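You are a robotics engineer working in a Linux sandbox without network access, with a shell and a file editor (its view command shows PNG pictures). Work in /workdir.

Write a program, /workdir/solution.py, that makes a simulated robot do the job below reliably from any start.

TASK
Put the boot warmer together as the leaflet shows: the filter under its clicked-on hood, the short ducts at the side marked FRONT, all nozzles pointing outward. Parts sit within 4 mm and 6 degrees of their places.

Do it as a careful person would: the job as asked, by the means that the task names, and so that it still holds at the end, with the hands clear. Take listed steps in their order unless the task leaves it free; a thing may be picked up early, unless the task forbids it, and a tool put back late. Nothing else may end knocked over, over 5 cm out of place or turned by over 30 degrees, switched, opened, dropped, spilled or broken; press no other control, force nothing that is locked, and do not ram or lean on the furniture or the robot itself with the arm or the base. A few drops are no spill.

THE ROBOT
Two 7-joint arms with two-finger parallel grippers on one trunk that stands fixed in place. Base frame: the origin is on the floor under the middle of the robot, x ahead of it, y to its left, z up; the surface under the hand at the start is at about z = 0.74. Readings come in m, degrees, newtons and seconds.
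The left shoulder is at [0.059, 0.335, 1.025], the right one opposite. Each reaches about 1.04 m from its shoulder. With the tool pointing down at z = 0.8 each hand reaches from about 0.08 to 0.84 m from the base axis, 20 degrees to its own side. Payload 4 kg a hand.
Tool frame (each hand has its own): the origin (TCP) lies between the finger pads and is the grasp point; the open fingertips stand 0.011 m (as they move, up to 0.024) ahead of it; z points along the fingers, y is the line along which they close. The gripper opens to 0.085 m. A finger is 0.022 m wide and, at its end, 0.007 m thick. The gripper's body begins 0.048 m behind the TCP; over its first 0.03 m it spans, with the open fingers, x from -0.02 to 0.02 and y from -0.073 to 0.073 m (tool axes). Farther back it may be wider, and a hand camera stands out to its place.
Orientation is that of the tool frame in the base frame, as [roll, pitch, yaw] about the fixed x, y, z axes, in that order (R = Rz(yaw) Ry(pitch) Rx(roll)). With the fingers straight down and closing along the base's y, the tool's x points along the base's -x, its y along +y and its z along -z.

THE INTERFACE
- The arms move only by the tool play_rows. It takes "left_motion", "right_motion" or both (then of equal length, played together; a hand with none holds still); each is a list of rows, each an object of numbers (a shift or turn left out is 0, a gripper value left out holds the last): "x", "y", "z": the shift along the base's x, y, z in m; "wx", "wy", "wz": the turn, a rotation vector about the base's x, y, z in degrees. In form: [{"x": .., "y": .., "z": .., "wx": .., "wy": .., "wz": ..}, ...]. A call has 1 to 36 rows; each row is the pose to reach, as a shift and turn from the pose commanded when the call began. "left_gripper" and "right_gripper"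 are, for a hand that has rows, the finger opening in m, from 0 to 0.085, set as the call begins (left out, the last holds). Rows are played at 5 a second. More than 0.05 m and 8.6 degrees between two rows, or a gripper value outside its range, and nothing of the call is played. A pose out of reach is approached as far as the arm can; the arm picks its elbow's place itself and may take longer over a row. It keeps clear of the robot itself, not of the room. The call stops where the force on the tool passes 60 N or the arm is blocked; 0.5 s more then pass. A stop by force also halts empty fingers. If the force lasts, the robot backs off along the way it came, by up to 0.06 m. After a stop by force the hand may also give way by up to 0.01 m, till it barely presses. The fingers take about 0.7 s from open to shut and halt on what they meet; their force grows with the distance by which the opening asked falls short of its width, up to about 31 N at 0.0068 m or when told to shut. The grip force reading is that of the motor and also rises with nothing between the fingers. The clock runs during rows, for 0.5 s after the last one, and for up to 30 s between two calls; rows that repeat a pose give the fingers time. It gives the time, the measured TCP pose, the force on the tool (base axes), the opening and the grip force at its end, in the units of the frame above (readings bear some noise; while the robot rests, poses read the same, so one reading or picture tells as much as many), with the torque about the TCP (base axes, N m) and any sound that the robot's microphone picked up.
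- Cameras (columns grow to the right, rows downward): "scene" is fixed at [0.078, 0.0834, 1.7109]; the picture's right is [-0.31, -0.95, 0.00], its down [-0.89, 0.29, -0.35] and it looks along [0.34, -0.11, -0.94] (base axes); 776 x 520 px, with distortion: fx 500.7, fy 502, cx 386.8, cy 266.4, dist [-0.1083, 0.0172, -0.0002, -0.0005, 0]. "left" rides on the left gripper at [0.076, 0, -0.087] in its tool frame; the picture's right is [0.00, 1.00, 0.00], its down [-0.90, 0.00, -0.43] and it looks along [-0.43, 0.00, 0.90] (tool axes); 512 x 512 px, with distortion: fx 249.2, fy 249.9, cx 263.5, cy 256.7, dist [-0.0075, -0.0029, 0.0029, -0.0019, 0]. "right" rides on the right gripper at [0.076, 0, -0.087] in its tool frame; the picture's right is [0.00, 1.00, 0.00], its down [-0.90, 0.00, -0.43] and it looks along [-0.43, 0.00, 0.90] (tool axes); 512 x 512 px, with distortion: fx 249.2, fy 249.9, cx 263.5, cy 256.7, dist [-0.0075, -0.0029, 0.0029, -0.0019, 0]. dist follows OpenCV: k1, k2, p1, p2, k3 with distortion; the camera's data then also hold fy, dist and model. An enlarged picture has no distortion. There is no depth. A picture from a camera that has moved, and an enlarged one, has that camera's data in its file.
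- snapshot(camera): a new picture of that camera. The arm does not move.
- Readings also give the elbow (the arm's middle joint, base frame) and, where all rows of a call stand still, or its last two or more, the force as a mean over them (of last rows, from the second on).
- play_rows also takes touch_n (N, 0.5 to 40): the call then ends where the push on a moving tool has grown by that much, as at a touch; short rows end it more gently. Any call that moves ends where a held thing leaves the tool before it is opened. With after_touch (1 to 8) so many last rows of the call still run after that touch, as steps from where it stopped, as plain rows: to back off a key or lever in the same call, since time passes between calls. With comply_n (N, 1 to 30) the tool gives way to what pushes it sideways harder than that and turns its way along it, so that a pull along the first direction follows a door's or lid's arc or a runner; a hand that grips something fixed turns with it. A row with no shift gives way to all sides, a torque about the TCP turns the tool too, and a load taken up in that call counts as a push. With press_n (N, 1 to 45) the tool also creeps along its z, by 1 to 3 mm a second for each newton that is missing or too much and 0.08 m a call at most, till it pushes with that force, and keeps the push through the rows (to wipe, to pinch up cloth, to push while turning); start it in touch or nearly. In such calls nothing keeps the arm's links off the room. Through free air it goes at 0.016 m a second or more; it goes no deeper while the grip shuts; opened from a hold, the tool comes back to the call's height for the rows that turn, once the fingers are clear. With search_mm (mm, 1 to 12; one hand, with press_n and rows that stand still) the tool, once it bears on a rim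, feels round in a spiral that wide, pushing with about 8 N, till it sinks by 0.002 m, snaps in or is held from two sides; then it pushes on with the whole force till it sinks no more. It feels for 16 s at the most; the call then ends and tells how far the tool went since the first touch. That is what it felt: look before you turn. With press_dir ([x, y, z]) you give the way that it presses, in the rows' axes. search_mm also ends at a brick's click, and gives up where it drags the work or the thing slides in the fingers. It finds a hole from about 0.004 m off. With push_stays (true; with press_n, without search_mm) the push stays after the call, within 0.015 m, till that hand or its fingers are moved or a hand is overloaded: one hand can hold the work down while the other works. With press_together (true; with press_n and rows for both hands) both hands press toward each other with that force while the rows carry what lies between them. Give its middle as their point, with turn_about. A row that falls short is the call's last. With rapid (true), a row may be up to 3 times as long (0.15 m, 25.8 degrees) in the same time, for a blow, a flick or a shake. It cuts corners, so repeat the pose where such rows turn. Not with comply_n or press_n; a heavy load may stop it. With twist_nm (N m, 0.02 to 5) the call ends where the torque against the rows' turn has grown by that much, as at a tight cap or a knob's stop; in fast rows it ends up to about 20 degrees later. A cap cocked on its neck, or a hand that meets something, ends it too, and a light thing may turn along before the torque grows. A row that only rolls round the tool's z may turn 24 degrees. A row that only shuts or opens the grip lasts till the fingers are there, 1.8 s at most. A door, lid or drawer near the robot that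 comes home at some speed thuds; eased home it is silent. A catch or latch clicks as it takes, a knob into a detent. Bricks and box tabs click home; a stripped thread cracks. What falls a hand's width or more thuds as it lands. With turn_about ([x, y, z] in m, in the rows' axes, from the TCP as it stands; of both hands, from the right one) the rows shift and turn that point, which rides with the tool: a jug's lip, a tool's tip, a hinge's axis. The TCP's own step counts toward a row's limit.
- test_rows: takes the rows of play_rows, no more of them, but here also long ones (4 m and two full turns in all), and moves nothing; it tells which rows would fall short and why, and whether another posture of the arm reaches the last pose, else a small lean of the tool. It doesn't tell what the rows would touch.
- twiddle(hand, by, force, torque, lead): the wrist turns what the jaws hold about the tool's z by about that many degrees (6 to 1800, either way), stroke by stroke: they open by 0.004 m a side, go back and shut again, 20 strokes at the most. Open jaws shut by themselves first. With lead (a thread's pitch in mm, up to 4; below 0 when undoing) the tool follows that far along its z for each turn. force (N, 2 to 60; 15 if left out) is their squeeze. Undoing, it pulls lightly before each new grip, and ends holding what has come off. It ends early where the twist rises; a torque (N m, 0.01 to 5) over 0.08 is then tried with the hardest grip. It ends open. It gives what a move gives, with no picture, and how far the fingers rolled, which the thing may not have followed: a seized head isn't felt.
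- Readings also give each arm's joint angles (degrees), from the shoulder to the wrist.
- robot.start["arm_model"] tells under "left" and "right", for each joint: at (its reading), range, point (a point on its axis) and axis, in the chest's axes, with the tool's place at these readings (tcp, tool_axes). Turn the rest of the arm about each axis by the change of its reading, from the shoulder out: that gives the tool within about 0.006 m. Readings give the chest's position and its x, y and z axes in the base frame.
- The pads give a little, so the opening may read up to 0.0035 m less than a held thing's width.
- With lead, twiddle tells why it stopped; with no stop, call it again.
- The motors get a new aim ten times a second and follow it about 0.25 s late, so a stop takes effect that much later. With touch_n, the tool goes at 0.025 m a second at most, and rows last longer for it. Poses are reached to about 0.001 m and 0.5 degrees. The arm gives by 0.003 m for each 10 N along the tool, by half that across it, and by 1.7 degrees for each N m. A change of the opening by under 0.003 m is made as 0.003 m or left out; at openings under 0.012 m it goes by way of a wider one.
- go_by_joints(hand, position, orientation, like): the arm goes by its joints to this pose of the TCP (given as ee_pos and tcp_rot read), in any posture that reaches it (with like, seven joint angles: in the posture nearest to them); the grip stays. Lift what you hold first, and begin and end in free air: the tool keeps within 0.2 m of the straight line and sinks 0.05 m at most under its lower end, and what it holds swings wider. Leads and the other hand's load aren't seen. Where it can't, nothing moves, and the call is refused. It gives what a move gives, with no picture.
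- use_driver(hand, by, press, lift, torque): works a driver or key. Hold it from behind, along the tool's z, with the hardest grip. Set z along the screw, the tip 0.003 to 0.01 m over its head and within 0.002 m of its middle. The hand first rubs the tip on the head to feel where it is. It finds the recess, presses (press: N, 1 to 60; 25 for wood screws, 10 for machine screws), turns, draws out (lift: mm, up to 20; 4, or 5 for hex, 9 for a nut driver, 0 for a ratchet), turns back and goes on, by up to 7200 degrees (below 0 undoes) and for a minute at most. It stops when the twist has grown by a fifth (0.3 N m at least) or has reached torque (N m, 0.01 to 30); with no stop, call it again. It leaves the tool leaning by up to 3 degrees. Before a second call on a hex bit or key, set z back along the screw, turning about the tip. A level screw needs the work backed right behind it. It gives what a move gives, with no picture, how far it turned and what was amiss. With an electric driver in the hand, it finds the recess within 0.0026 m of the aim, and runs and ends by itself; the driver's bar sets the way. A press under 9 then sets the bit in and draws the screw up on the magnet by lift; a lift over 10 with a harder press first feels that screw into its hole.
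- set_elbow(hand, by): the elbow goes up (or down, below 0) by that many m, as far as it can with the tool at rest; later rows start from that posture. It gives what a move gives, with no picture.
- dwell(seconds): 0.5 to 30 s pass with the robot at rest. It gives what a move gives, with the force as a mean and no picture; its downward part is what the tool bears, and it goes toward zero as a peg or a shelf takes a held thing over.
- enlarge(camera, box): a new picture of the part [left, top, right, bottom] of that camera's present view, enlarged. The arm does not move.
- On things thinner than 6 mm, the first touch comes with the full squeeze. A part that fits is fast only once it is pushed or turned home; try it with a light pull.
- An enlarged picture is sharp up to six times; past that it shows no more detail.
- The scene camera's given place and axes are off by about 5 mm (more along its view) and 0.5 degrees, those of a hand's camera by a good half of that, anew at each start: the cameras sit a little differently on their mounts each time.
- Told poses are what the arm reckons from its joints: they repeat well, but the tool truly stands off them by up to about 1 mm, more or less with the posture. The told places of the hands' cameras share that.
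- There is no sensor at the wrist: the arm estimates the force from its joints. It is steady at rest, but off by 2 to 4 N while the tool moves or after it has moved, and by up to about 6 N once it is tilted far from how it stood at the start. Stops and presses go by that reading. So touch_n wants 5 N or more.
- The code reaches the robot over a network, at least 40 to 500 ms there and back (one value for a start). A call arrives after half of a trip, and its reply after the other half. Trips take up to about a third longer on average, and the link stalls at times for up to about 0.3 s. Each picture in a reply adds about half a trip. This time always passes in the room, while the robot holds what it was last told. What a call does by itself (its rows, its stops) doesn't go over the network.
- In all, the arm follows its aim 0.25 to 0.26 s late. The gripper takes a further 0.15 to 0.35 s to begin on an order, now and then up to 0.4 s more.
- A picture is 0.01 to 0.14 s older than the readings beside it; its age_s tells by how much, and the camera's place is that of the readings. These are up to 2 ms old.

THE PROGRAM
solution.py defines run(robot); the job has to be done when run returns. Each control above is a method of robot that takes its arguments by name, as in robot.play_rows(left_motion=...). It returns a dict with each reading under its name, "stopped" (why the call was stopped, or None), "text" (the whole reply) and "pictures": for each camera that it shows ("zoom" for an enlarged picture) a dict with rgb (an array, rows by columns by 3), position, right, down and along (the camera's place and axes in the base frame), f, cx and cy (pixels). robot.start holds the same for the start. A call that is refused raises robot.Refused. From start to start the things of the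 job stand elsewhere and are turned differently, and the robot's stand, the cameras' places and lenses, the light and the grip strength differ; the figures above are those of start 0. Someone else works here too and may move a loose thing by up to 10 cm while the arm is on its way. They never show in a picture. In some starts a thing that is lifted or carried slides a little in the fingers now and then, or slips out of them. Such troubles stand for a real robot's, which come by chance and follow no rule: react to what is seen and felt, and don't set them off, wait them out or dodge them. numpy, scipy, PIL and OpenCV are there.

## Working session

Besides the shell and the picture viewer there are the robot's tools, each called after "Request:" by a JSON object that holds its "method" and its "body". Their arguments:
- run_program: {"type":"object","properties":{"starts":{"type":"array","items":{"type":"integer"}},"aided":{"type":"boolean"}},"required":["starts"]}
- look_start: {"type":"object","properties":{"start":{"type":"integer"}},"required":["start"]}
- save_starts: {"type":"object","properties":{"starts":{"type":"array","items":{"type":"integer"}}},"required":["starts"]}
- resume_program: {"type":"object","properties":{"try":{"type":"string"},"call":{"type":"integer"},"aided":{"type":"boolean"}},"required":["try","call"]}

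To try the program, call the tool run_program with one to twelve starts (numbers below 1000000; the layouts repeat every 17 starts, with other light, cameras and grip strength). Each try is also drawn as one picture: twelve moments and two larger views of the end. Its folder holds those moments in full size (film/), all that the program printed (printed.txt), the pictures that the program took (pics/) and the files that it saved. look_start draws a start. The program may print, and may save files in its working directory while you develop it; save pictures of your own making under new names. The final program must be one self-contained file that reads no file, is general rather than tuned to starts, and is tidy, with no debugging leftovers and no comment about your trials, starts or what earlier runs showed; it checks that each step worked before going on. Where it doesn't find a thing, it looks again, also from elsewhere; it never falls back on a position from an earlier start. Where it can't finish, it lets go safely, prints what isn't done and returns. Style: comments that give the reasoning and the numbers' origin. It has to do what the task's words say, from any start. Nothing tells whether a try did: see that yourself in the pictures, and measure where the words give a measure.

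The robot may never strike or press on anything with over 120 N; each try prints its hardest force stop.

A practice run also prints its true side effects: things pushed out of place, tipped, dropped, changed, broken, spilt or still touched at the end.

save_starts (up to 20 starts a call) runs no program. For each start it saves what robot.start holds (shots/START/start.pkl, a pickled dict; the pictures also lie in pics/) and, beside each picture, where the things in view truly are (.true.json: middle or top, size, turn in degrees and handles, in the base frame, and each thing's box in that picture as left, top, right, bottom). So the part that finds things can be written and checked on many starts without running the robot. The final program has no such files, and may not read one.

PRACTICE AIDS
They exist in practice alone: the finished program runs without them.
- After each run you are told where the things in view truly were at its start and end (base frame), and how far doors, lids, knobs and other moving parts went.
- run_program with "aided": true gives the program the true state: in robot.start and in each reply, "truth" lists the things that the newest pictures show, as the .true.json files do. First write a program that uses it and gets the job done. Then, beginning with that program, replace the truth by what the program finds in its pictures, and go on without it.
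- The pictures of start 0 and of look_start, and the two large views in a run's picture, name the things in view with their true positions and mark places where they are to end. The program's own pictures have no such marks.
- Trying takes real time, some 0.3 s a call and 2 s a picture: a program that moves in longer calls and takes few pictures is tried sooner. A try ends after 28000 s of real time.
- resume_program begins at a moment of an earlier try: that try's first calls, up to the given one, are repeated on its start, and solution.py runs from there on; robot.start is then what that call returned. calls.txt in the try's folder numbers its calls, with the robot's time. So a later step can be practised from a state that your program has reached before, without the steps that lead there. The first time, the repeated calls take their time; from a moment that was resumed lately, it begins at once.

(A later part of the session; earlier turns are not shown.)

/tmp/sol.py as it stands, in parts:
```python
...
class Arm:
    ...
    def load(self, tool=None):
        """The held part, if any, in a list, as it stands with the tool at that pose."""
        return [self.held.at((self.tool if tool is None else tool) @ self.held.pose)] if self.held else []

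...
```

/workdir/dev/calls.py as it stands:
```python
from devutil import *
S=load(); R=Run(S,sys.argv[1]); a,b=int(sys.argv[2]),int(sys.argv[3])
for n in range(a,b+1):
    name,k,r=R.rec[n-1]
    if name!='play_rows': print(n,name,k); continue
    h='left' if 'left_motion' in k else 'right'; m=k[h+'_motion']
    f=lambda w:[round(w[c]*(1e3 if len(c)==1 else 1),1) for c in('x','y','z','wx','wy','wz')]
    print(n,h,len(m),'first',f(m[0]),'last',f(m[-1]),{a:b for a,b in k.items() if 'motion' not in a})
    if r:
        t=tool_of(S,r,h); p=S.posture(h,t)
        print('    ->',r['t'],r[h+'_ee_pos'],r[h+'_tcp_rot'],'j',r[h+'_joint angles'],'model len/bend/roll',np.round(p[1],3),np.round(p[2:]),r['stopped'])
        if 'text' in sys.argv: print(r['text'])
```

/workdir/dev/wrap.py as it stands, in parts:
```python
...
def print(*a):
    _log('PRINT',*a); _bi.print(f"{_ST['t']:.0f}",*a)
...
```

```bash
cd /workdir/dev && cat > t53.py <<'E'
# how often do joints 1, 3, 5, 7 come near their stops, and how does each episode begin
import pickle,glob,numpy as np,sys,os
for d in sorted(sum((glob.glob('/workdir/runs/'+g) for g in sys.argv[1:]),[])):
    if not os.path.exists(d+'/rec.pkl'): continue
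    rec=pickle.load(open(d+'/rec.pkl','rb'))['rec']; cur={}
    for n,(name,k,q) in enumerate(rec,1):
        if not q: continue
        if name=='go_by_joints': cur[k['hand']]=dict(n=n,like=np.round(k['like']),got=np.round(q[k['hand']+'_joint angles']),pos=np.round(k['position'],2),done=False)
        for h,c in cur.items():
            j=np.array(q.get(h+'_joint angles',[0]*7))
            if not c['done'] and (abs(j[[0,2,4]]).max()>150 or abs(j[6])>173):
                c['done']=True; print(d[-11:],h[0],c['n'],n,c['pos'],'like',c['like'][:3],'got',c['got'][:3],'then',j.round())
E
python3 t53.py '01[789]_*' '02[01]_*'
```

```text
017_start33 r 139 139 [ 0.33 -0.26  1.09] like [-168.   14. -139.] got [-158.   14. -126.] then [-158.   14. -126.  127.  -42.   69.  109.]
017_start34 r 138 139 [ 0.25 -0.37  1.09] like [-158.   11.  -92.] got [-149.   16.  -84.] then [-151.   15.  -85.  122.  -29.   90.  -50.]
017_start34 r 318 318 [ 0.19 -0.35  1.09] like [ 169.   11. -114.] got [ 166.    6. -107.] then [ 166.    6. -107.  126.  -24.  103.  -30.]
017_start35 r 45 45 [ 0.25 -0.37  1.09] like [-159.   11.  -93.] got [-150.   16.  -85.] then [-150.   16.  -85.  122.  -30.   90.  -50.]
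017_start35 l 274 290 [0.32 0.21 1.11] like [ -80.   10. -118.] got [ -77.    9. -111.] then [-138.  -32. -153.   75.  -14.   76.  163.]
017_start38 l 136 136 [0.25 0.29 1.09] like [ 161.   14. -140.] got [ 157.   12. -136.] then [ 157.   12. -136.  132.  -35.   92.  -46.]
017_start38 l 198 198 [0.34 0.3  1.09] like [-160.   12. -123.] got [-151.   12. -111.] then [-151.   12. -111.  124.  -40.   74.  114.]
017_start38 r 328 344 [ 0.33 -0.28  1.11] like [-102.   10. -125.] got [ -96.   11. -116.] then [-157.  -40. -166.   67.   -9.   74.  175.]
017_start39 l 356 356 [0.25 0.41 1.09] like [-178.   11. -100.] got [-166.   11.  -84.] then [-166.   11.  -84.  123.  -33.   91.  -47.]
017_start41 r 294 294 [ 0.28 -0.32  1.09] like [-174.   12. -119.] got [-166.   10. -106.] then [-166.   10. -106.  127.  -37.   87.  -50.]
017_start42 l 72 72 [0.27 0.34 1.09] like [-171.   11. -112.] got [-162.    8.  -96.] then [-162.    8.  -96.  126.  -35.   91.  -46.]
018_start46 r 222 222 [ 0.65 -0.13  1.11] like [  2.  28. -26.] got [  3.  28. -24.] then [   3.   28.  -24.   65.    9.   64. -174.]
018_start46 r 411 411 [ 0.65 -0.13  1.11] like [  2.  28. -26.] got [  3.  28. -24.] then [   3.   28.  -24.   65.    8.   64. -174.]
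021_start75 r 162 179 [ 0.64 -0.22  1.11] like [  6.  44. -18.] got [  6.  44. -18.] then [ 22.  59. -43. 118. 159.  42.  52.]
021_start76 l 300 300 [0.65 0.14 1.11] like [  0.  27. -27.] got [  0.  27. -26.] then [   0.   27.  -26.   67.    9.   63. -173.]
021_start76 l 417 417 [0.65 0.14 1.11] like [  0.  27. -27.] got [  0.  27. -26.] then [   0.   27.  -26.   67.    9.   63. -173.]
021_start76 l 435 452 [ 0.52 -0.06  1.11] like [ 38.  48. -17.] got [ 37.  47. -17.] then [ 52.  52. -24. 118. 154.  43.  29.]
021_start76 l 1365 1365 [0.13 0.07 1.09] like [ -16.   23. -162.] got [ -15.   23. -156.] then [ -15.   23. -156.  135.   59.   83. -115.]
021_start76 l 1607 1607 [0.65 0.14 1.11] like [  0.  27. -27.] got [  0.  27. -26.] then [   0.   27.  -26.   67.    9.   63. -173.]
021_start76 l 1962 1962 [0.65 0.14 1.11] like [  0.  27. -27.] got [  0.  27. -26.] then [   0.   27.  -26.   67.    9.   63. -173.]
021_start76 l 2282 2282 [0.65 0.14 1.11] like [  0.  27. -27.] got [  0.  27. -26.] then [   0.   27.  -26.   67.    9.   63. -174.]
021_start76 l 2654 2654 [0.65 0.14 1.11] like [  0.  27. -27.] got [  0.  27. -26.] then [   0.   27.  -26.   67.    9.   63. -173.]
021_start76 l 2978 2979 [0.65 0.14 1.11] like [  0.  27. -27.] got [  1.  27. -25.] then [   1.   27.  -25.   67.    8.   63. -173.]
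021_start76 l 3109 3109 [0.13 0.06 1.09] like [ -15.   22. -161.] got [ -14.   22. -155.] then [ -14.   22. -155.  134.   59.   83. -116.]
021_start76 l 3223 3223 [0.13 0.06 1.09] like [ -15.   22. -161.] got [ -13.   21. -154.] then [ -13.   21. -154.  134.   59.   83. -116.]
021_start76 l 3349 3350 [0.65 0.14 1.11] like [  0.  27. -27.] got [  1.  27. -25.] then [   1.   27.  -25.   68.    8.   62. -173.]
021_start76 l 3672 3672 [0.65 0.14 1.11] like [  0.  27. -27.] got [  0.  27. -26.] then [   0.   27.  -26.   67.    9.   63. -174.]
021_start81 r 946 962 [ 0.36 -0.28  1.11] like [99. -9. 78.] got [101. -18.  71.] then [ 176.  -52.   93.   88.   51.   79. -175.]
```

```bash
cd /workdir/dev && grep -B9 -A5 "met something over" ../runs/021_start78/log.txt | cut -c1-200; python3 calls.py 021_start78 1072 1092 | grep -v enlarge | cut -c1-150; echo; grep -m1 -B26 "hood does not go in" ../runs/021_start76/log.txt | grep -v "refit base" | cut -c1-190
```

```text
[2591.5 c1047 p253]   feel 6.4 F [0.5, 1.4, -0.9]
[2594.9 c1051 p255]   seated? nozzle 0.78 ([0.5, -0.4, -0.2], 0.5) vs truth [0.4, -1.3, -0.2] yaw -0.4 lean 0.0/0
[2594.9 c1051 p255] PLAN place 8 nozzle DETOUR right w 45.0 tilt 1 0 from [419.0, -276.0, 755.0] lean 89 to [300.0, 12.0, 756.0] lean 90 real 2535
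[2627.4 c1061 p257]   refit nozzle [-0.1, -0.5, -0.7] 1.6 [0.91, 0.89, 0.9] vs truth [0.3, -1.3, -1.2] yaw -28.4 lean 90.1/90
[2633.7 c1064 p257]   feel -1.0 F [-0.6, 1.3, -0.2]
[2639.7 c1068 p257]   gap 44.8
[2641.6 c1070 p258]   lift False [0.1, 0.12, 0.12, 0.11, 0.12, 0.62, 0.79]
[2646.7 c1074 p261]   held [0.2, 0.3, -0.8] turn [-0.1, -1.5, 0.2] n 110 0.87 0.86 0.68 vs truth [-1.0, -1.6, -0.7] yaw -76.7 lean 88.7/90
[2657.6 c1078 p261]   feel 24.6 F [-0.9, 0.1, -0.1]
[2657.6 c1078 p261] PRINT Looking again: the nozzle met something over the table.
[2687.0 c1087 p262]   feel 33.5 F [-1.0, 0.5, 0.4]
[2761.7 c1117 p270] SCENE 6 views; base [467.4, -13.9, 770.0] -100.9 seated [0, 1, 2, 3, 4, 5, 6, 7] [-0.0, 0.84, 0.78, 0.78, 0.74, 0.71, 0.83, 0.82, -0.06, -0.08] loose no[302,12,756]92/0.79
[2814.0 c1131 p274]   swing right [ 71. -12.  56. 101.  18.  79. 132.] [-106.   10. -122.  100.   16.   78.  132.]
[2830.5 c1134 p275]   swing right [  67.  -20.   22.  110.   10.   94. -146.] [-116.   19. -159.  109.    9.   93. -145.]
[2892.2 c1154 p281]   swing left [ 79. -12.  58. 101.  18.  80. 127.] [ -97.   10. -118.   99.   17.   79.  127.]
1075 right 3 first [-1.2, 0.6, -0.6, -0.1, -1.3, 0.2] last [-1.2, 0.6, -0.6, -0.1, -1.3, 0.2] {}
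    -> 2653.0 [0.3188, 0.0014, 0.7958] [-179.9, -1.4, 0.6] j [42.8, 36.4, -13.9, 111.1, 16.9, 33.5, -67.6] model len/bend/roll 0.428 [[ 36.  38. -24. 
1076 right 3 first [0.5, -0.2, -0.3, -0.0, -0.1, -0.4] last [0.5, -0.2, -0.3, -0.0, -0.1, -0.4] {}
    -> 2654.3 [0.3188, 0.0013, 0.7956] [-179.9, -1.4, 0.1] j [43.0, 36.4, -13.7, 111.1, 16.7, 33.5, -67.9] model len/bend/roll 0.427 [[ 36.  38. -24. 
1077 right 3 first [0.5, -0.1, -0.1, -0.0, -0.1, 0.1] last [0.5, -0.1, -0.1, -0.0, -0.1, 0.1] {}
    -> 2655.7 [0.3195, 0.0006, 0.7945] [179.9, -1.8, 0.1] j [43.6, 36.5, -13.1, 111.2, 17.2, 33.3, -68.5] model len/bend/roll 0.427 [[ 36.  38. -24. 1
1078 right 11 first [-0.0, 0.1, -3.0, 0.0, 0.0, 0.0] last [-0.2, 0.6, -33.0, 0.2, 0.3, 0.1] {'touch_n': 8}
    -> 2657.6 [0.32, 0.0017, 0.7861] [179.9, -1.8, 0.1] j [44.1, 37.5, -12.6, 111.4, 17.5, 32.0, -68.8] model len/bend/roll 0.426 [[ 37.  39. -24. 111
1079 go_by_joints {'hand': 'left', 'position': [0.4, 0.6, 1.11], 'like': [-62.62941196117369, 18.738593584929102, -36.501081516706684, 75.488839161718
1080 left 3 first [0.0, -0.3, -0.7, 0.1, 0.1, 0.0] last [0.0, -0.3, -0.7, 0.1, 0.1, 0.0] {}
    -> 2663.5 [0.4, 0.6005, 1.1095] [179.9, -0.2, 0.0] j [-61.3, 19.7, -33.7, 74.3, 10.6, 89.1, 28.9] model len/bend/roll 0.584 [[-63.  19. -37.  76. 
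1081 right 12 first [0.0, 0.0, 34.0, 0.0, 0.0, 0.0] last [-0.8, -0.5, 237.4, 0.2, 0.3, 0.1] {}
    -> 2666.7 [0.319, 0.0009, 1.0239] [-179.9, -1.4, 0.1] j [38.5, 17.2, -18.8, 91.3, 7.0, 71.6, -58.5] model len/bend/roll 0.521 [[ 25.  20. -38.  91
1083 right 20 first [0.0, 0.0, -3.0, 0.0, 0.0, 0.0] last [0.0, 0.0, -59.6, 0.0, 0.0, 0.0] {'touch_n': 8}
    -> 2671.7 [0.3187, 0.0007, 0.9641] [-179.9, -1.4, 0.1] j [39.1, 20.4, -18.2, 98.7, 8.4, 61.3, -60.1] model len/bend/roll 0.487 [[ 28.  23. -35.  9
1084 right 20 first [0.3, 0.2, -2.8, 0.0, 0.0, 0.0] last [0.3, 0.2, -59.5, 0.0, 0.0, 0.0] {'touch_n': 8}
    -> 2676.4 [0.3194, 0.0008, 0.9044] [-179.9, -1.4, 0.1] j [40.3, 25.0, -16.9, 104.3, 10.5, 51.2, -62.1] model len/bend/roll 0.46 [[ 31.  27. -31. 1
1085 right 20 first [-0.4, 0.1, -2.8, 0.0, 0.0, 0.0] last [-0.4, 0.1, -59.4, 0.0, 0.0, 0.0] {'touch_n': 8}
    -> 2681.1 [0.3186, 0.0008, 0.8446] [-179.9, -1.4, 0.1] j [42.2, 30.7, -14.7, 108.8, 13.1, 41.2, -64.6] model len/bend/roll 0.439 [[ 34.  33. -27. 
1086 right 20 first [0.4, 0.1, -2.6, 0.0, 0.0, 0.0] last [0.4, 0.1, -59.3, 0.0, 0.0, 0.0] {'touch_n': 8}
    -> 2685.8 [0.3193, 0.0013, 0.786] [180.0, -1.5, 0.1] j [44.6, 37.4, -11.5, 111.4, 15.6, 31.9, -66.9] model len/bend/roll 0.426 [[ 37.  39. -24. 11
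1087 right 11 first [-0.3, -0.4, -3.6, 0.1, 0.1, 0.0] last [-0.3, -0.4, -33.5, 0.1, 0.1, 0.0] {'touch_n': 8}
    -> 2687.0 [0.3191, 0.0013, 0.786] [180.0, -1.4, 0.1] j [43.5, 37.5, -13.0, 111.4, 17.2, 32.1, -68.3] model len/bend/roll 0.426 [[ 37.  39. -24. 11
1088 right 1 first [0.0, 0.0, 0.0, 0.0, 0.0, 0.0] last [0.0, 0.0, 0.0, 0.0, 0.0, 0.0] {'right_gripper': 0.0563}
    -> 2688.3 [0.3187, 0.0004, 0.786] [-179.7, -1.0, 0.1] j [42.8, 37.6, -13.5, 111.4, 16.8, 32.1, -67.7] model len/bend/roll 0.425 [[ 36.  39. -24. 1
1089 right 7 first [-0.2, -0.1, 14.0, 0.0, 0.0, 0.0] last [-1.2, -0.4, 70.0, 0.0, 0.0, 0.0] {}
    -> 2690.4 [0.3175, 0.0002, 0.8562] [-179.6, -1.1, 0.2] j [40.5, 29.6, -16.7, 108.3, 13.0, 43.0, -64.4] model len/bend/roll 0.441 [[ 33.  31. -28. 
1090 right 5 first [0.0, 0.0, 32.8, 0.0, 0.0, 0.0] last [0.0, 0.0, 163.8, 0.0, 0.0, 0.0] {}
    -> 2692.2 [0.3177, 0.0, 1.0202] [-179.6, -1.2, 0.2] j [37.8, 17.1, -19.3, 92.2, 6.7, 70.8, -58.3] model len/bend/roll 0.517 [[ 25.  20. -39.  92. 
1091 right 3 first [0.0, 0.0, 29.9, -0.1, 0.4, 0.0] last [0.0, 0.0, 89.8, -0.4, 1.2, 0.0] {}
    -> 2693.6 [0.3177, 0.0001, 1.1101] [-180.0, -0.3, 0.2] j [38.0, 15.4, -19.4, 77.6, 5.3, 87.6, -56.7] model len/bend/roll 0.578 [[ 26.  18. -39.  7
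1092 go_by_joints {'hand': 'right', 'position': [0.31769079009156975, -0.153819542136536, 1.11], 'like': [-56.90394307994193, 9.814228671123875, -114.

[ 436.5 c182 p51]   feel -0.2 F [1.0, 1.3, 2.8]
[ 440.7 c185 p51]   gap 70.9
[ 442.3 c187 p52]   lift False [0.2, 0.08, 0.07, 0.25, 0.34, 0.58, 0.96]
[ 453.6 c193 p55]   held [0.1, 0.4, 0.1] turn [0.2, 0.0, -0.0] n 20 0.74 0.94 0.96 vs truth [-0.2, -0.9, 0.2] yaw -0.5 lean 0.2/0
[ 461.7 c197 p55]   feel 6.5 F [2.6, 0.4, 3.8]
[ 464.7 c200 p56]   refit hood [0.1, 0.1, 0.0] 0.1 [0.9, 0.9, 0.92] vs truth [0.1, 0.1, 0.5] yaw -0.1 lean 0.0/0
[ 464.7 c200 p56] PLAN place 1 hood direct right w 25.0 tilt 0 0 from [316.0, -28.0, 751.0] lean 0 to [528.0, -115.0, 806.0] lean 0 real 434
[ 492.4 c210 p58]   refit hood [-0.1, -0.5, 0.0] 0.1 [0.93, 0.93, 0.93] vs truth [-0.0, -0.4, 0.5] yaw -0.2 lean 0.0/0
[ 498.4 c214 p58]   feel -0.1 F [-0.5, 0.1, 0.3]
[ 503.6 c218 p58]   gap 24.8
[ 505.2 c220 p59]   lift False [0.24, 0.28, 0.24, 0.33, 0.76, 0.74, 0.96]
[ 508.7 c224 p62]   held [-0.4, 0.3, -0.0] turn [-0.2, -0.2, 0.3] n 10 0.86 0.94 0.95 vs truth [-0.2, -0.7, -0.4] yaw -0.0 lean 0.1/0
[ 514.5 c226 p62]   feel 20.1 F [-0.5, -0.3, 0.4]
[ 515.7 c230 p65]   held [-0.1, -0.3, -0.0] turn [-0.0, 0.1, 0.0] n 10 0.84 0.94 0.96 vs truth [-0.2, -0.2, 0.3] yaw -0.5 lean 0.1/0
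[ 523.9 c234 p65]   feel 20.3 F [-1.6, 1.2, -0.4]
[ 541.0 c235 p65]    play {'press_n': 10, 'press_dir': [0, 0, -1], 'search_mm': 3} z [531.2, -114.0, 843.5] F [-4.4, 0.8, 8.3]   ['the right tool went since the first touch: [0.0032, 0.0003,
[ 542.2 c239 p68]   held [0.1, -0.0, 0.0] turn [-0.1, -0.3, 0.1] n 10 0.87 0.91 0.95 vs truth [-0.4, -0.6, 0.3] yaw -0.3 lean 0.2/0
[ 550.1 c243 p68]   feel 20.0 F [-0.2, -0.9, -0.5]
[ 567.3 c244 p68]    play {'press_n': 10, 'press_dir': [0, 0, -1], 'search_mm': 3} z [530.3, -115.0, 843.6] F [-0.9, 3.1, 6.4]   ['the right tool went since the first touch: [0.0032, -0.0004
[ 568.4 c248 p71]   held [-0.2, 0.3, -0.0] turn [-0.1, -0.5, -0.0] n 10 0.84 0.9 0.95 vs truth [-0.0, -0.5, 0.1] yaw -0.6 lean 0.3/0
[ 576.4 c252 p71]   feel 20.0 F [0.5, -0.2, 1.6]
[ 593.6 c253 p71]    play {'press_n': 10, 'press_dir': [0, 0, -1], 'search_mm': 3} z [530.5, -115.0, 843.3] F [-2.1, 1.4, 7.0]   ['the right tool went since the first touch: [0.003, -0.0007,
[ 594.8 c254 p71] PRINT Looking again: the hood does not go in.
```

```bash
cd /workdir/dev && ls && wc -l src/*.py && cat src/d_arm.py
```

```text
base0.py
build.py
cal2_left.npy
cal2_right.npy
calls.py
collect.py
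colstat.py
devutil.py
ed.py
fitbase.py
geo.py
layouts.py
looks.pkl
looks.py
lvq.py
lvq2.py
mklooks.py
mkscenes.py
mont.py
rect.py
scenes.pkl
showsurvey.py
src
src_v1
src_v2
src_v3
src_v4
src_v5
src_v6
sumlog.sh
t1.py
t10.py
t11.py
t12.py
t13.py
t14.py
t15.py
t16.py
t17.py
t18.py
t19.py
t2.py
t20.py
t21.py
t22.py
t23.py
t24.py
t25.py
t26.py
t27.py
t28.py
t29.py
t3.py
t30.py
t31.py
t32.py
t33.py
t34.py
t35.py
t36.py
t37.py
t38.py
t39.py
t4.py
t40.py
t41.py
t42.py
t43.py
t44.py
t45.py
t46.py
t47.py
t48.py
t49.py
t5.py
t50.py
t51.py
t52.py
t53.py
t6.py
t7.py
t8.py
t9.py
wrap.py
  258 src/a_shapes.py
  254 src/b_vision.py
  450 src/c_scene.py
  259 src/d_arm.py
  194 src/e_plan.py
  394 src/f_job.py
 1809 total
# ---------------------------------------------------------------- the arms

# From the arm model: shoulder to elbow, elbow to wrist, and wrist to TCP.
UPPER_ARM, FOREARM, HAND_LENGTH = 0.4208, 0.3143, 0.3095
# Shoulder-to-wrist distances that the arm follows; stretched straight it would be 0.735.
NEAREST, FARTHEST = 0.28, 0.722
# The wrist's bend stops at 117 degrees, and posture() can be a few under the truth.
MOST_BEND = 113
# With the elbow right over the shoulder the first joint has no defined angle and wanders off to its stop.
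ELBOW_OUT = 15
# A move by the joints may sink 50 mm; from this height the fingertips then still clear the leaflet (1.005).
HIGH = 1.11
# The hand comes to a part and leaves it along its fingers, over this distance.
STAND_OFF = 70 * MM
# Room under a travelling hand and its load: half for cut corners, half for a load that slides down.
LEEWAY = 26 * MM


def shoulder(side):
    return np.array([0.059, 0.335 * SIDE[side], 1.025])


def hand_down(position, heading, tilt=0):
    """Fingers down, with the camera on the heading's side and the hand leaning that way by tilt."""
    return pose_of(position, turn(Z, heading) @ turn(Y, tilt) @ turn(X, 180))


def upright(tool):
    return hand_down(tool[:3, 3], bearing(tool[:3, 1]) + 90)


def at_height(tool, height):
    return shifted(tool, (height - tool[2, 3]) * Z)


def drawn_back(tool, distance):
    return tool @ pose_of(-distance * Z)


def posture(side, tools):
    """With the elbow up and a little out: the wrists, their distances from the shoulder, and the joint angles."""
    wrists = tools[..., :3, 3] - HAND_LENGTH * tools[..., :3, 2]
    length = np.linalg.norm(wrists - shoulder(side), axis=-1, keepdims=True)
    outward = unit(wrists - shoulder(side))
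    along = (UPPER_ARM ** 2 - FOREARM ** 2 + length ** 2) / (2 * length)
    up = unit(Z - outward * outward[..., 2:])
    up = unit(up + np.tan(np.radians(ELBOW_OUT)) * SIDE[side] * np.cross(up, outward))
    elbow = outward * along + up * np.sqrt(np.maximum(UPPER_ARM ** 2 - along ** 2, MM ** 2))
    links = [Z, unit(elbow), unit(outward * length - elbow), tools[..., :3, 2]]
    hinges = [Y, *(unit(np.cross(a, b)) for a, b in itertools.pairwise(links)), -tools[..., :3, 1]]
    # The chain rolls about each link and bends about each hinge; the right arm's readings are mirrored.
    chain = [vector for pair in zip(hinges, links) for vector in pair] + hinges[-1:]
    joints = np.stack([np.arctan2((np.cross(a, b) * axis).sum(-1), (a * b).sum(-1))
                       for a, axis, b in zip(chain, chain[1:], chain[2:])], -1)
    return wrists, length[..., 0], np.degrees(joints) * [-SIDE[side], 1, SIDE[side], 1, SIDE[side], 1, SIDE[side]]


def within_reach(side, tool):
    """The pose, if the arm can follow it; else shifted level to or from the shoulder, its fingers turned outward."""
    for _ in range(20):
        line = tool[:3, 3] - HAND_LENGTH * tool[:3, 2] - shoulder(side)
        least, most = np.sqrt(np.maximum(np.square([NEAREST, FARTHEST]) - line[2] ** 2, 0.01))
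        radius = np.linalg.norm(line[:2])
        tool = shifted(tool, [*(line[:2] * (np.clip(radius, least, most) / radius - 1)), 0])
        if posture(side, tool)[2][5] < MOST_BEND:
            break
        tool = pose_of(tool[:3, 3], turn(unit(np.cross(line, Z)), 3) @ tool[:3, :3])
    return tool


def line_between(start, goal, swing=0.0, step=35 * MM):
    """Poses from start to goal, no more than a row apart, that swing by so many degrees about the vertical."""
    rest = turn_between(start, pose_of(rotation=turn(Z, -swing)) @ goal)
    shift = goal[:3, 3] - start[:3, 3]
    count = int(np.ceil(max(np.linalg.norm(shift) / step, np.hypot(swing, np.linalg.norm(rest)) / 7.5, 1) - 1e-6))
    return [pose_of(start[:3, 3] + shift * s, turn(Z, swing * s) @ turn(rest, s) @ start[:3, :3])
            for s in np.arange(1, count + 1) / count]


class Link:
    """Passes calls on to the robot, and keeps the latest readings and whether a click has been heard."""

    def __init__(self, robot):
        self.robot, self.readings, self.clicked = robot, dict(robot.start), False

    def call(self, control, **arguments):
        try:
            reply = getattr(self.robot, control)(**arguments)
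        except self.robot.Refused as refusal:
            raise Trouble(f"a call was refused ({refusal})") from refusal
        self.readings.update(reply)
        self.clicked |= any(sound in str(reply.get("heard")) for sound in ("snap", "click"))
        return reply


class Arm:
    """One arm with its gripper and camera."""

    def __init__(self, link, side):
        self.link, self.side = link, side
        self.held = None  # the part in the fingers, posed in the tool frame
        picture = self.picture([0, 0, 512, 512])
        self.camera = Camera(picture)
        self.mount = inverse(self.tool) @ told_pose(picture)
        self.focal, self.middle = picture["f"], np.array([picture["cx"], picture["cy"]])

    def reading(self, name):
        return self.link.readings[f"{self.side}_{name}"]

    @property
    def tool(self):
        axes = Rotation.from_euler("xyz", self.reading("tcp_rot"), degrees=True)
        return pose_of(self.reading("ee_pos"), axes.as_matrix())

    @property
    def gap(self):
        return self.reading("finger_gap")

    def load(self, tool=None):
        """The held part, if any, in a list, as it stands with the tool at that pose."""
        return [self.held.at((self.tool if tool is None else tool) @ self.held.pose)] if self.held else []

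    def moving(self, tool):
        return [hand_body(tool, self.gap)] + self.load(tool)

    def picture(self, frame):
        return self.link.call("enlarge", camera=self.side, box=frame)["pictures"]["zoom"]

    def picture_of(self, *bodies):
        """A picture of these bodies, enlarged up to five times; without any, the whole picture."""
        if not bodies:
            return self.picture([0, 0, 512, 512])
        local = carry(inverse(self.tool @ self.mount), np.vstack([body.corners for body in bodies]))
        pixels = np.clip(self.middle + self.focal * local[:, :2] / np.maximum(local[:, 2:], MM), 0, 512)
        size = int(np.clip(1.15 * np.ptp(pixels, axis=0).max() + 24, 104, 512))
        corner = np.clip((pixels.min(0) + pixels.max(0) - size) / 2, 0, 512 - size).astype(int)
        return self.picture([*corner.tolist(), *(corner + size).tolist()])

    def play(self, poses, gap=None, **options):
        """Run through the poses; returns why the arm stopped early, or None."""
        if gap is not None:
            options[self.side + "_gripper"] = float(gap)
        # 20 rows turn by 150 degrees at most, so their rotation vectors are unambiguous.
        for first in range(0, len(poses), 20):
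            now = self.tool
            if first and apart(now, poses[first - 1])[0] > 20 * MM:
                return "out of reach"
            batch = line_between(now, poses[first]) + poses[first + 1:first + 20]
            rows = [dict(zip(("x", "y", "z", "wx", "wy", "wz"),
                             map(float, [*(pose[:3, 3] - now[:3, 3]), *turn_between(now, pose)]))) for pose in batch]
            stop = self.link.call("play_rows", **{self.side + "_motion": rows}, **options)["stopped"]
            # The thinnest part is 14 mm thick.
            if self.held and (self.gap < 6 * MM or "left the tool" in str(stop)):
                kind, self.held = self.held.kind, None
                raise Trouble(f"the {kind} slipped out of the fingers")
            if stop:
                return stop
        return None

    def follow(self, poses, gap=None, **options):
        """Move through free air; any stop or falling short is trouble."""
        poses = [self.tool] + [within_reach(self.side, pose) for pose in poses]
        poses = [pose for pair in itertools.pairwise(poses) for pose in line_between(*pair, step=45 * MM)]
        stop = self.play(poses, gap, **options)
        distance, angle = apart(self.tool, poses[-1])
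        if stop or distance > 20 * MM or angle > 6:
            raise Trouble(f"the {self.side} hand did not get through: {stop or 'out of reach'}")

    def move(self, goal, gap=None, step=35 * MM):
        """Go straight to a pose and come to rest; the two extra rows let the arm's lag run out."""
        self.follow(line_between(self.tool, goal, step=step) + [goal] * 2, gap)

    def settle(self, goal):
        """Go to a pose as exactly as the arm can, correcting by the pose that it reports."""
        for _ in range(3):
            distance, angle = apart(self.tool, goal)
            if distance < 0.4 * MM and angle < 0.3:
                return
            self.move(goal)
        distance, angle = apart(self.tool, goal)
        if distance > 2 * MM or angle > 1.5:
            raise Trouble(f"the {self.side} hand cannot take up its pose")

    def feel_to(self, goal):
        """Go slowly to a pose until something is touched; returns how much of the way is then left."""
        way = unit(goal[:3, 3] - self.tool[:3, 3])
        # 8 N is well over the force reading's error, and in rows of 3 mm the arm's lag adds little to it.
        self.play(line_between(self.tool, goal, step=3 * MM), touch_n=8)
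        return (goal[:3, 3] - self.tool[:3, 3]) @ way

    def press(self, force, **options):
        self.play([self.tool] * 4, press_n=force, press_dir=[0, 0, -1], **options)

    def press_till_click(self, forces):
        for force in forces:
            self.press(force)
            if self.link.clicked:
                break
        # A push leaves the arm's aim well under its pose; this takes most of that back.
        self.press(6)

    def set_gap(self, gap):
        self.play([self.tool], gap)

    def way_across(self, start, goal):
        """The shortest way between two poses that keeps the wrist's joints off their stops (117 and 175 degrees)."""
        swing = wrap(bearing(goal[:3, 1]) - bearing(start[:3, 1]))
        a, b, ways = upright(start), upright(goal), []
        for turned in swing + np.array([0, -360, 360]):
            ways += [line_between(start, goal, turned),
                     line_between(start, a) + line_between(a, b, turned) + line_between(b, goal)]

        def excess(way):
            joints = posture(self.side, np.array(way))[2]
            rolls = np.unwrap([self.reading("joint angles")[6], *joints[:, 6]], period=360)[1:]
            bends = joints[:, 5]
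            return max(abs(rolls).max() - 168, bends.max() - MOST_BEND, 15 - bends.min(), 0) + len(way) / 20

        return min(ways, key=excess)

    def travel(self, goal, skyline):
        """Go to the lowest clear pose over goal, keeping low, so that a load that slips has not far to fall."""
        way = [self.tool] + self.way_across(self.tool, goal)
        heights = np.array([self.tool[2, 3]] + [0] * (len(way) - 2) + [goal[2, 3]])
        # Where the arm can follow a pose depends on its height, and the height needed on where it is.
        for _ in range(3):
            poses = [within_reach(self.side, at_height(pose, max(height, min(heights[[0, -1]]))))
                     for pose, height in zip(way, heights)]
            needed = [pose[2, 3] + LEEWAY - GRID.headroom(self.moving(pose), skyline) for pose in poses]
            heights = np.maximum(heights, needed)
            # One rise and one descent are enough.
            heights = np.minimum(np.maximum.accumulate(heights), np.maximum.accumulate(heights[::-1])[::-1])
        # Each step is made at the greater height of its two ends.
        across = [at_height(pose, height) for pose, height in zip(way, ndimage.maximum_filter1d(heights, 3))]
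        end = at_height(goal, heights[-1])
        self.follow(line_between(way[0], across[0]) + across + line_between(across[-1], end) + [end] * 2)

    def rise(self):
        """Go straight up from among the things, and stand the hand upright."""
        # A wrist at its stop may end the first stage early; the second frees it.
        with contextlib.suppress(Trouble):
            self.follow(line_between(self.tool, at_height(self.tool, max(self.tool[2, 3], 1.02))))
        self.follow(line_between(self.tool, at_height(upright(self.tool), HIGH)))

    def swing_over(self, goal):
        """Take the empty hand high over a pose by its joints, which also sets the elbow where posture() has it."""
        if self.tool[2, 3] < HIGH - 30 * MM:
            self.rise()
        goal = within_reach(self.side, goal if goal[2, 3] > HIGH - 30 * MM else at_height(upright(goal), HIGH))
        joints = posture(self.side, goal)[2]
        if abs(joints[0]) + abs(joints[2]) > 180:
            # An elbow behind the shoulder is reached by leaning back, not by winding the shoulder up to its stops.
            joints[:3] = wrap(joints[0] + 180), -joints[1], wrap(joints[2] + 180)
        try:
            self.link.call("go_by_joints", hand=self.side, position=goal[:3, 3].tolist(), like=joints.tolist(),
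                           orientation=Rotation.from_matrix(goal[:3, :3]).as_euler("xyz", degrees=True).tolist())
        except Trouble:
            self.follow(self.way_across(self.tool, goal))
        self.move(goal)
```

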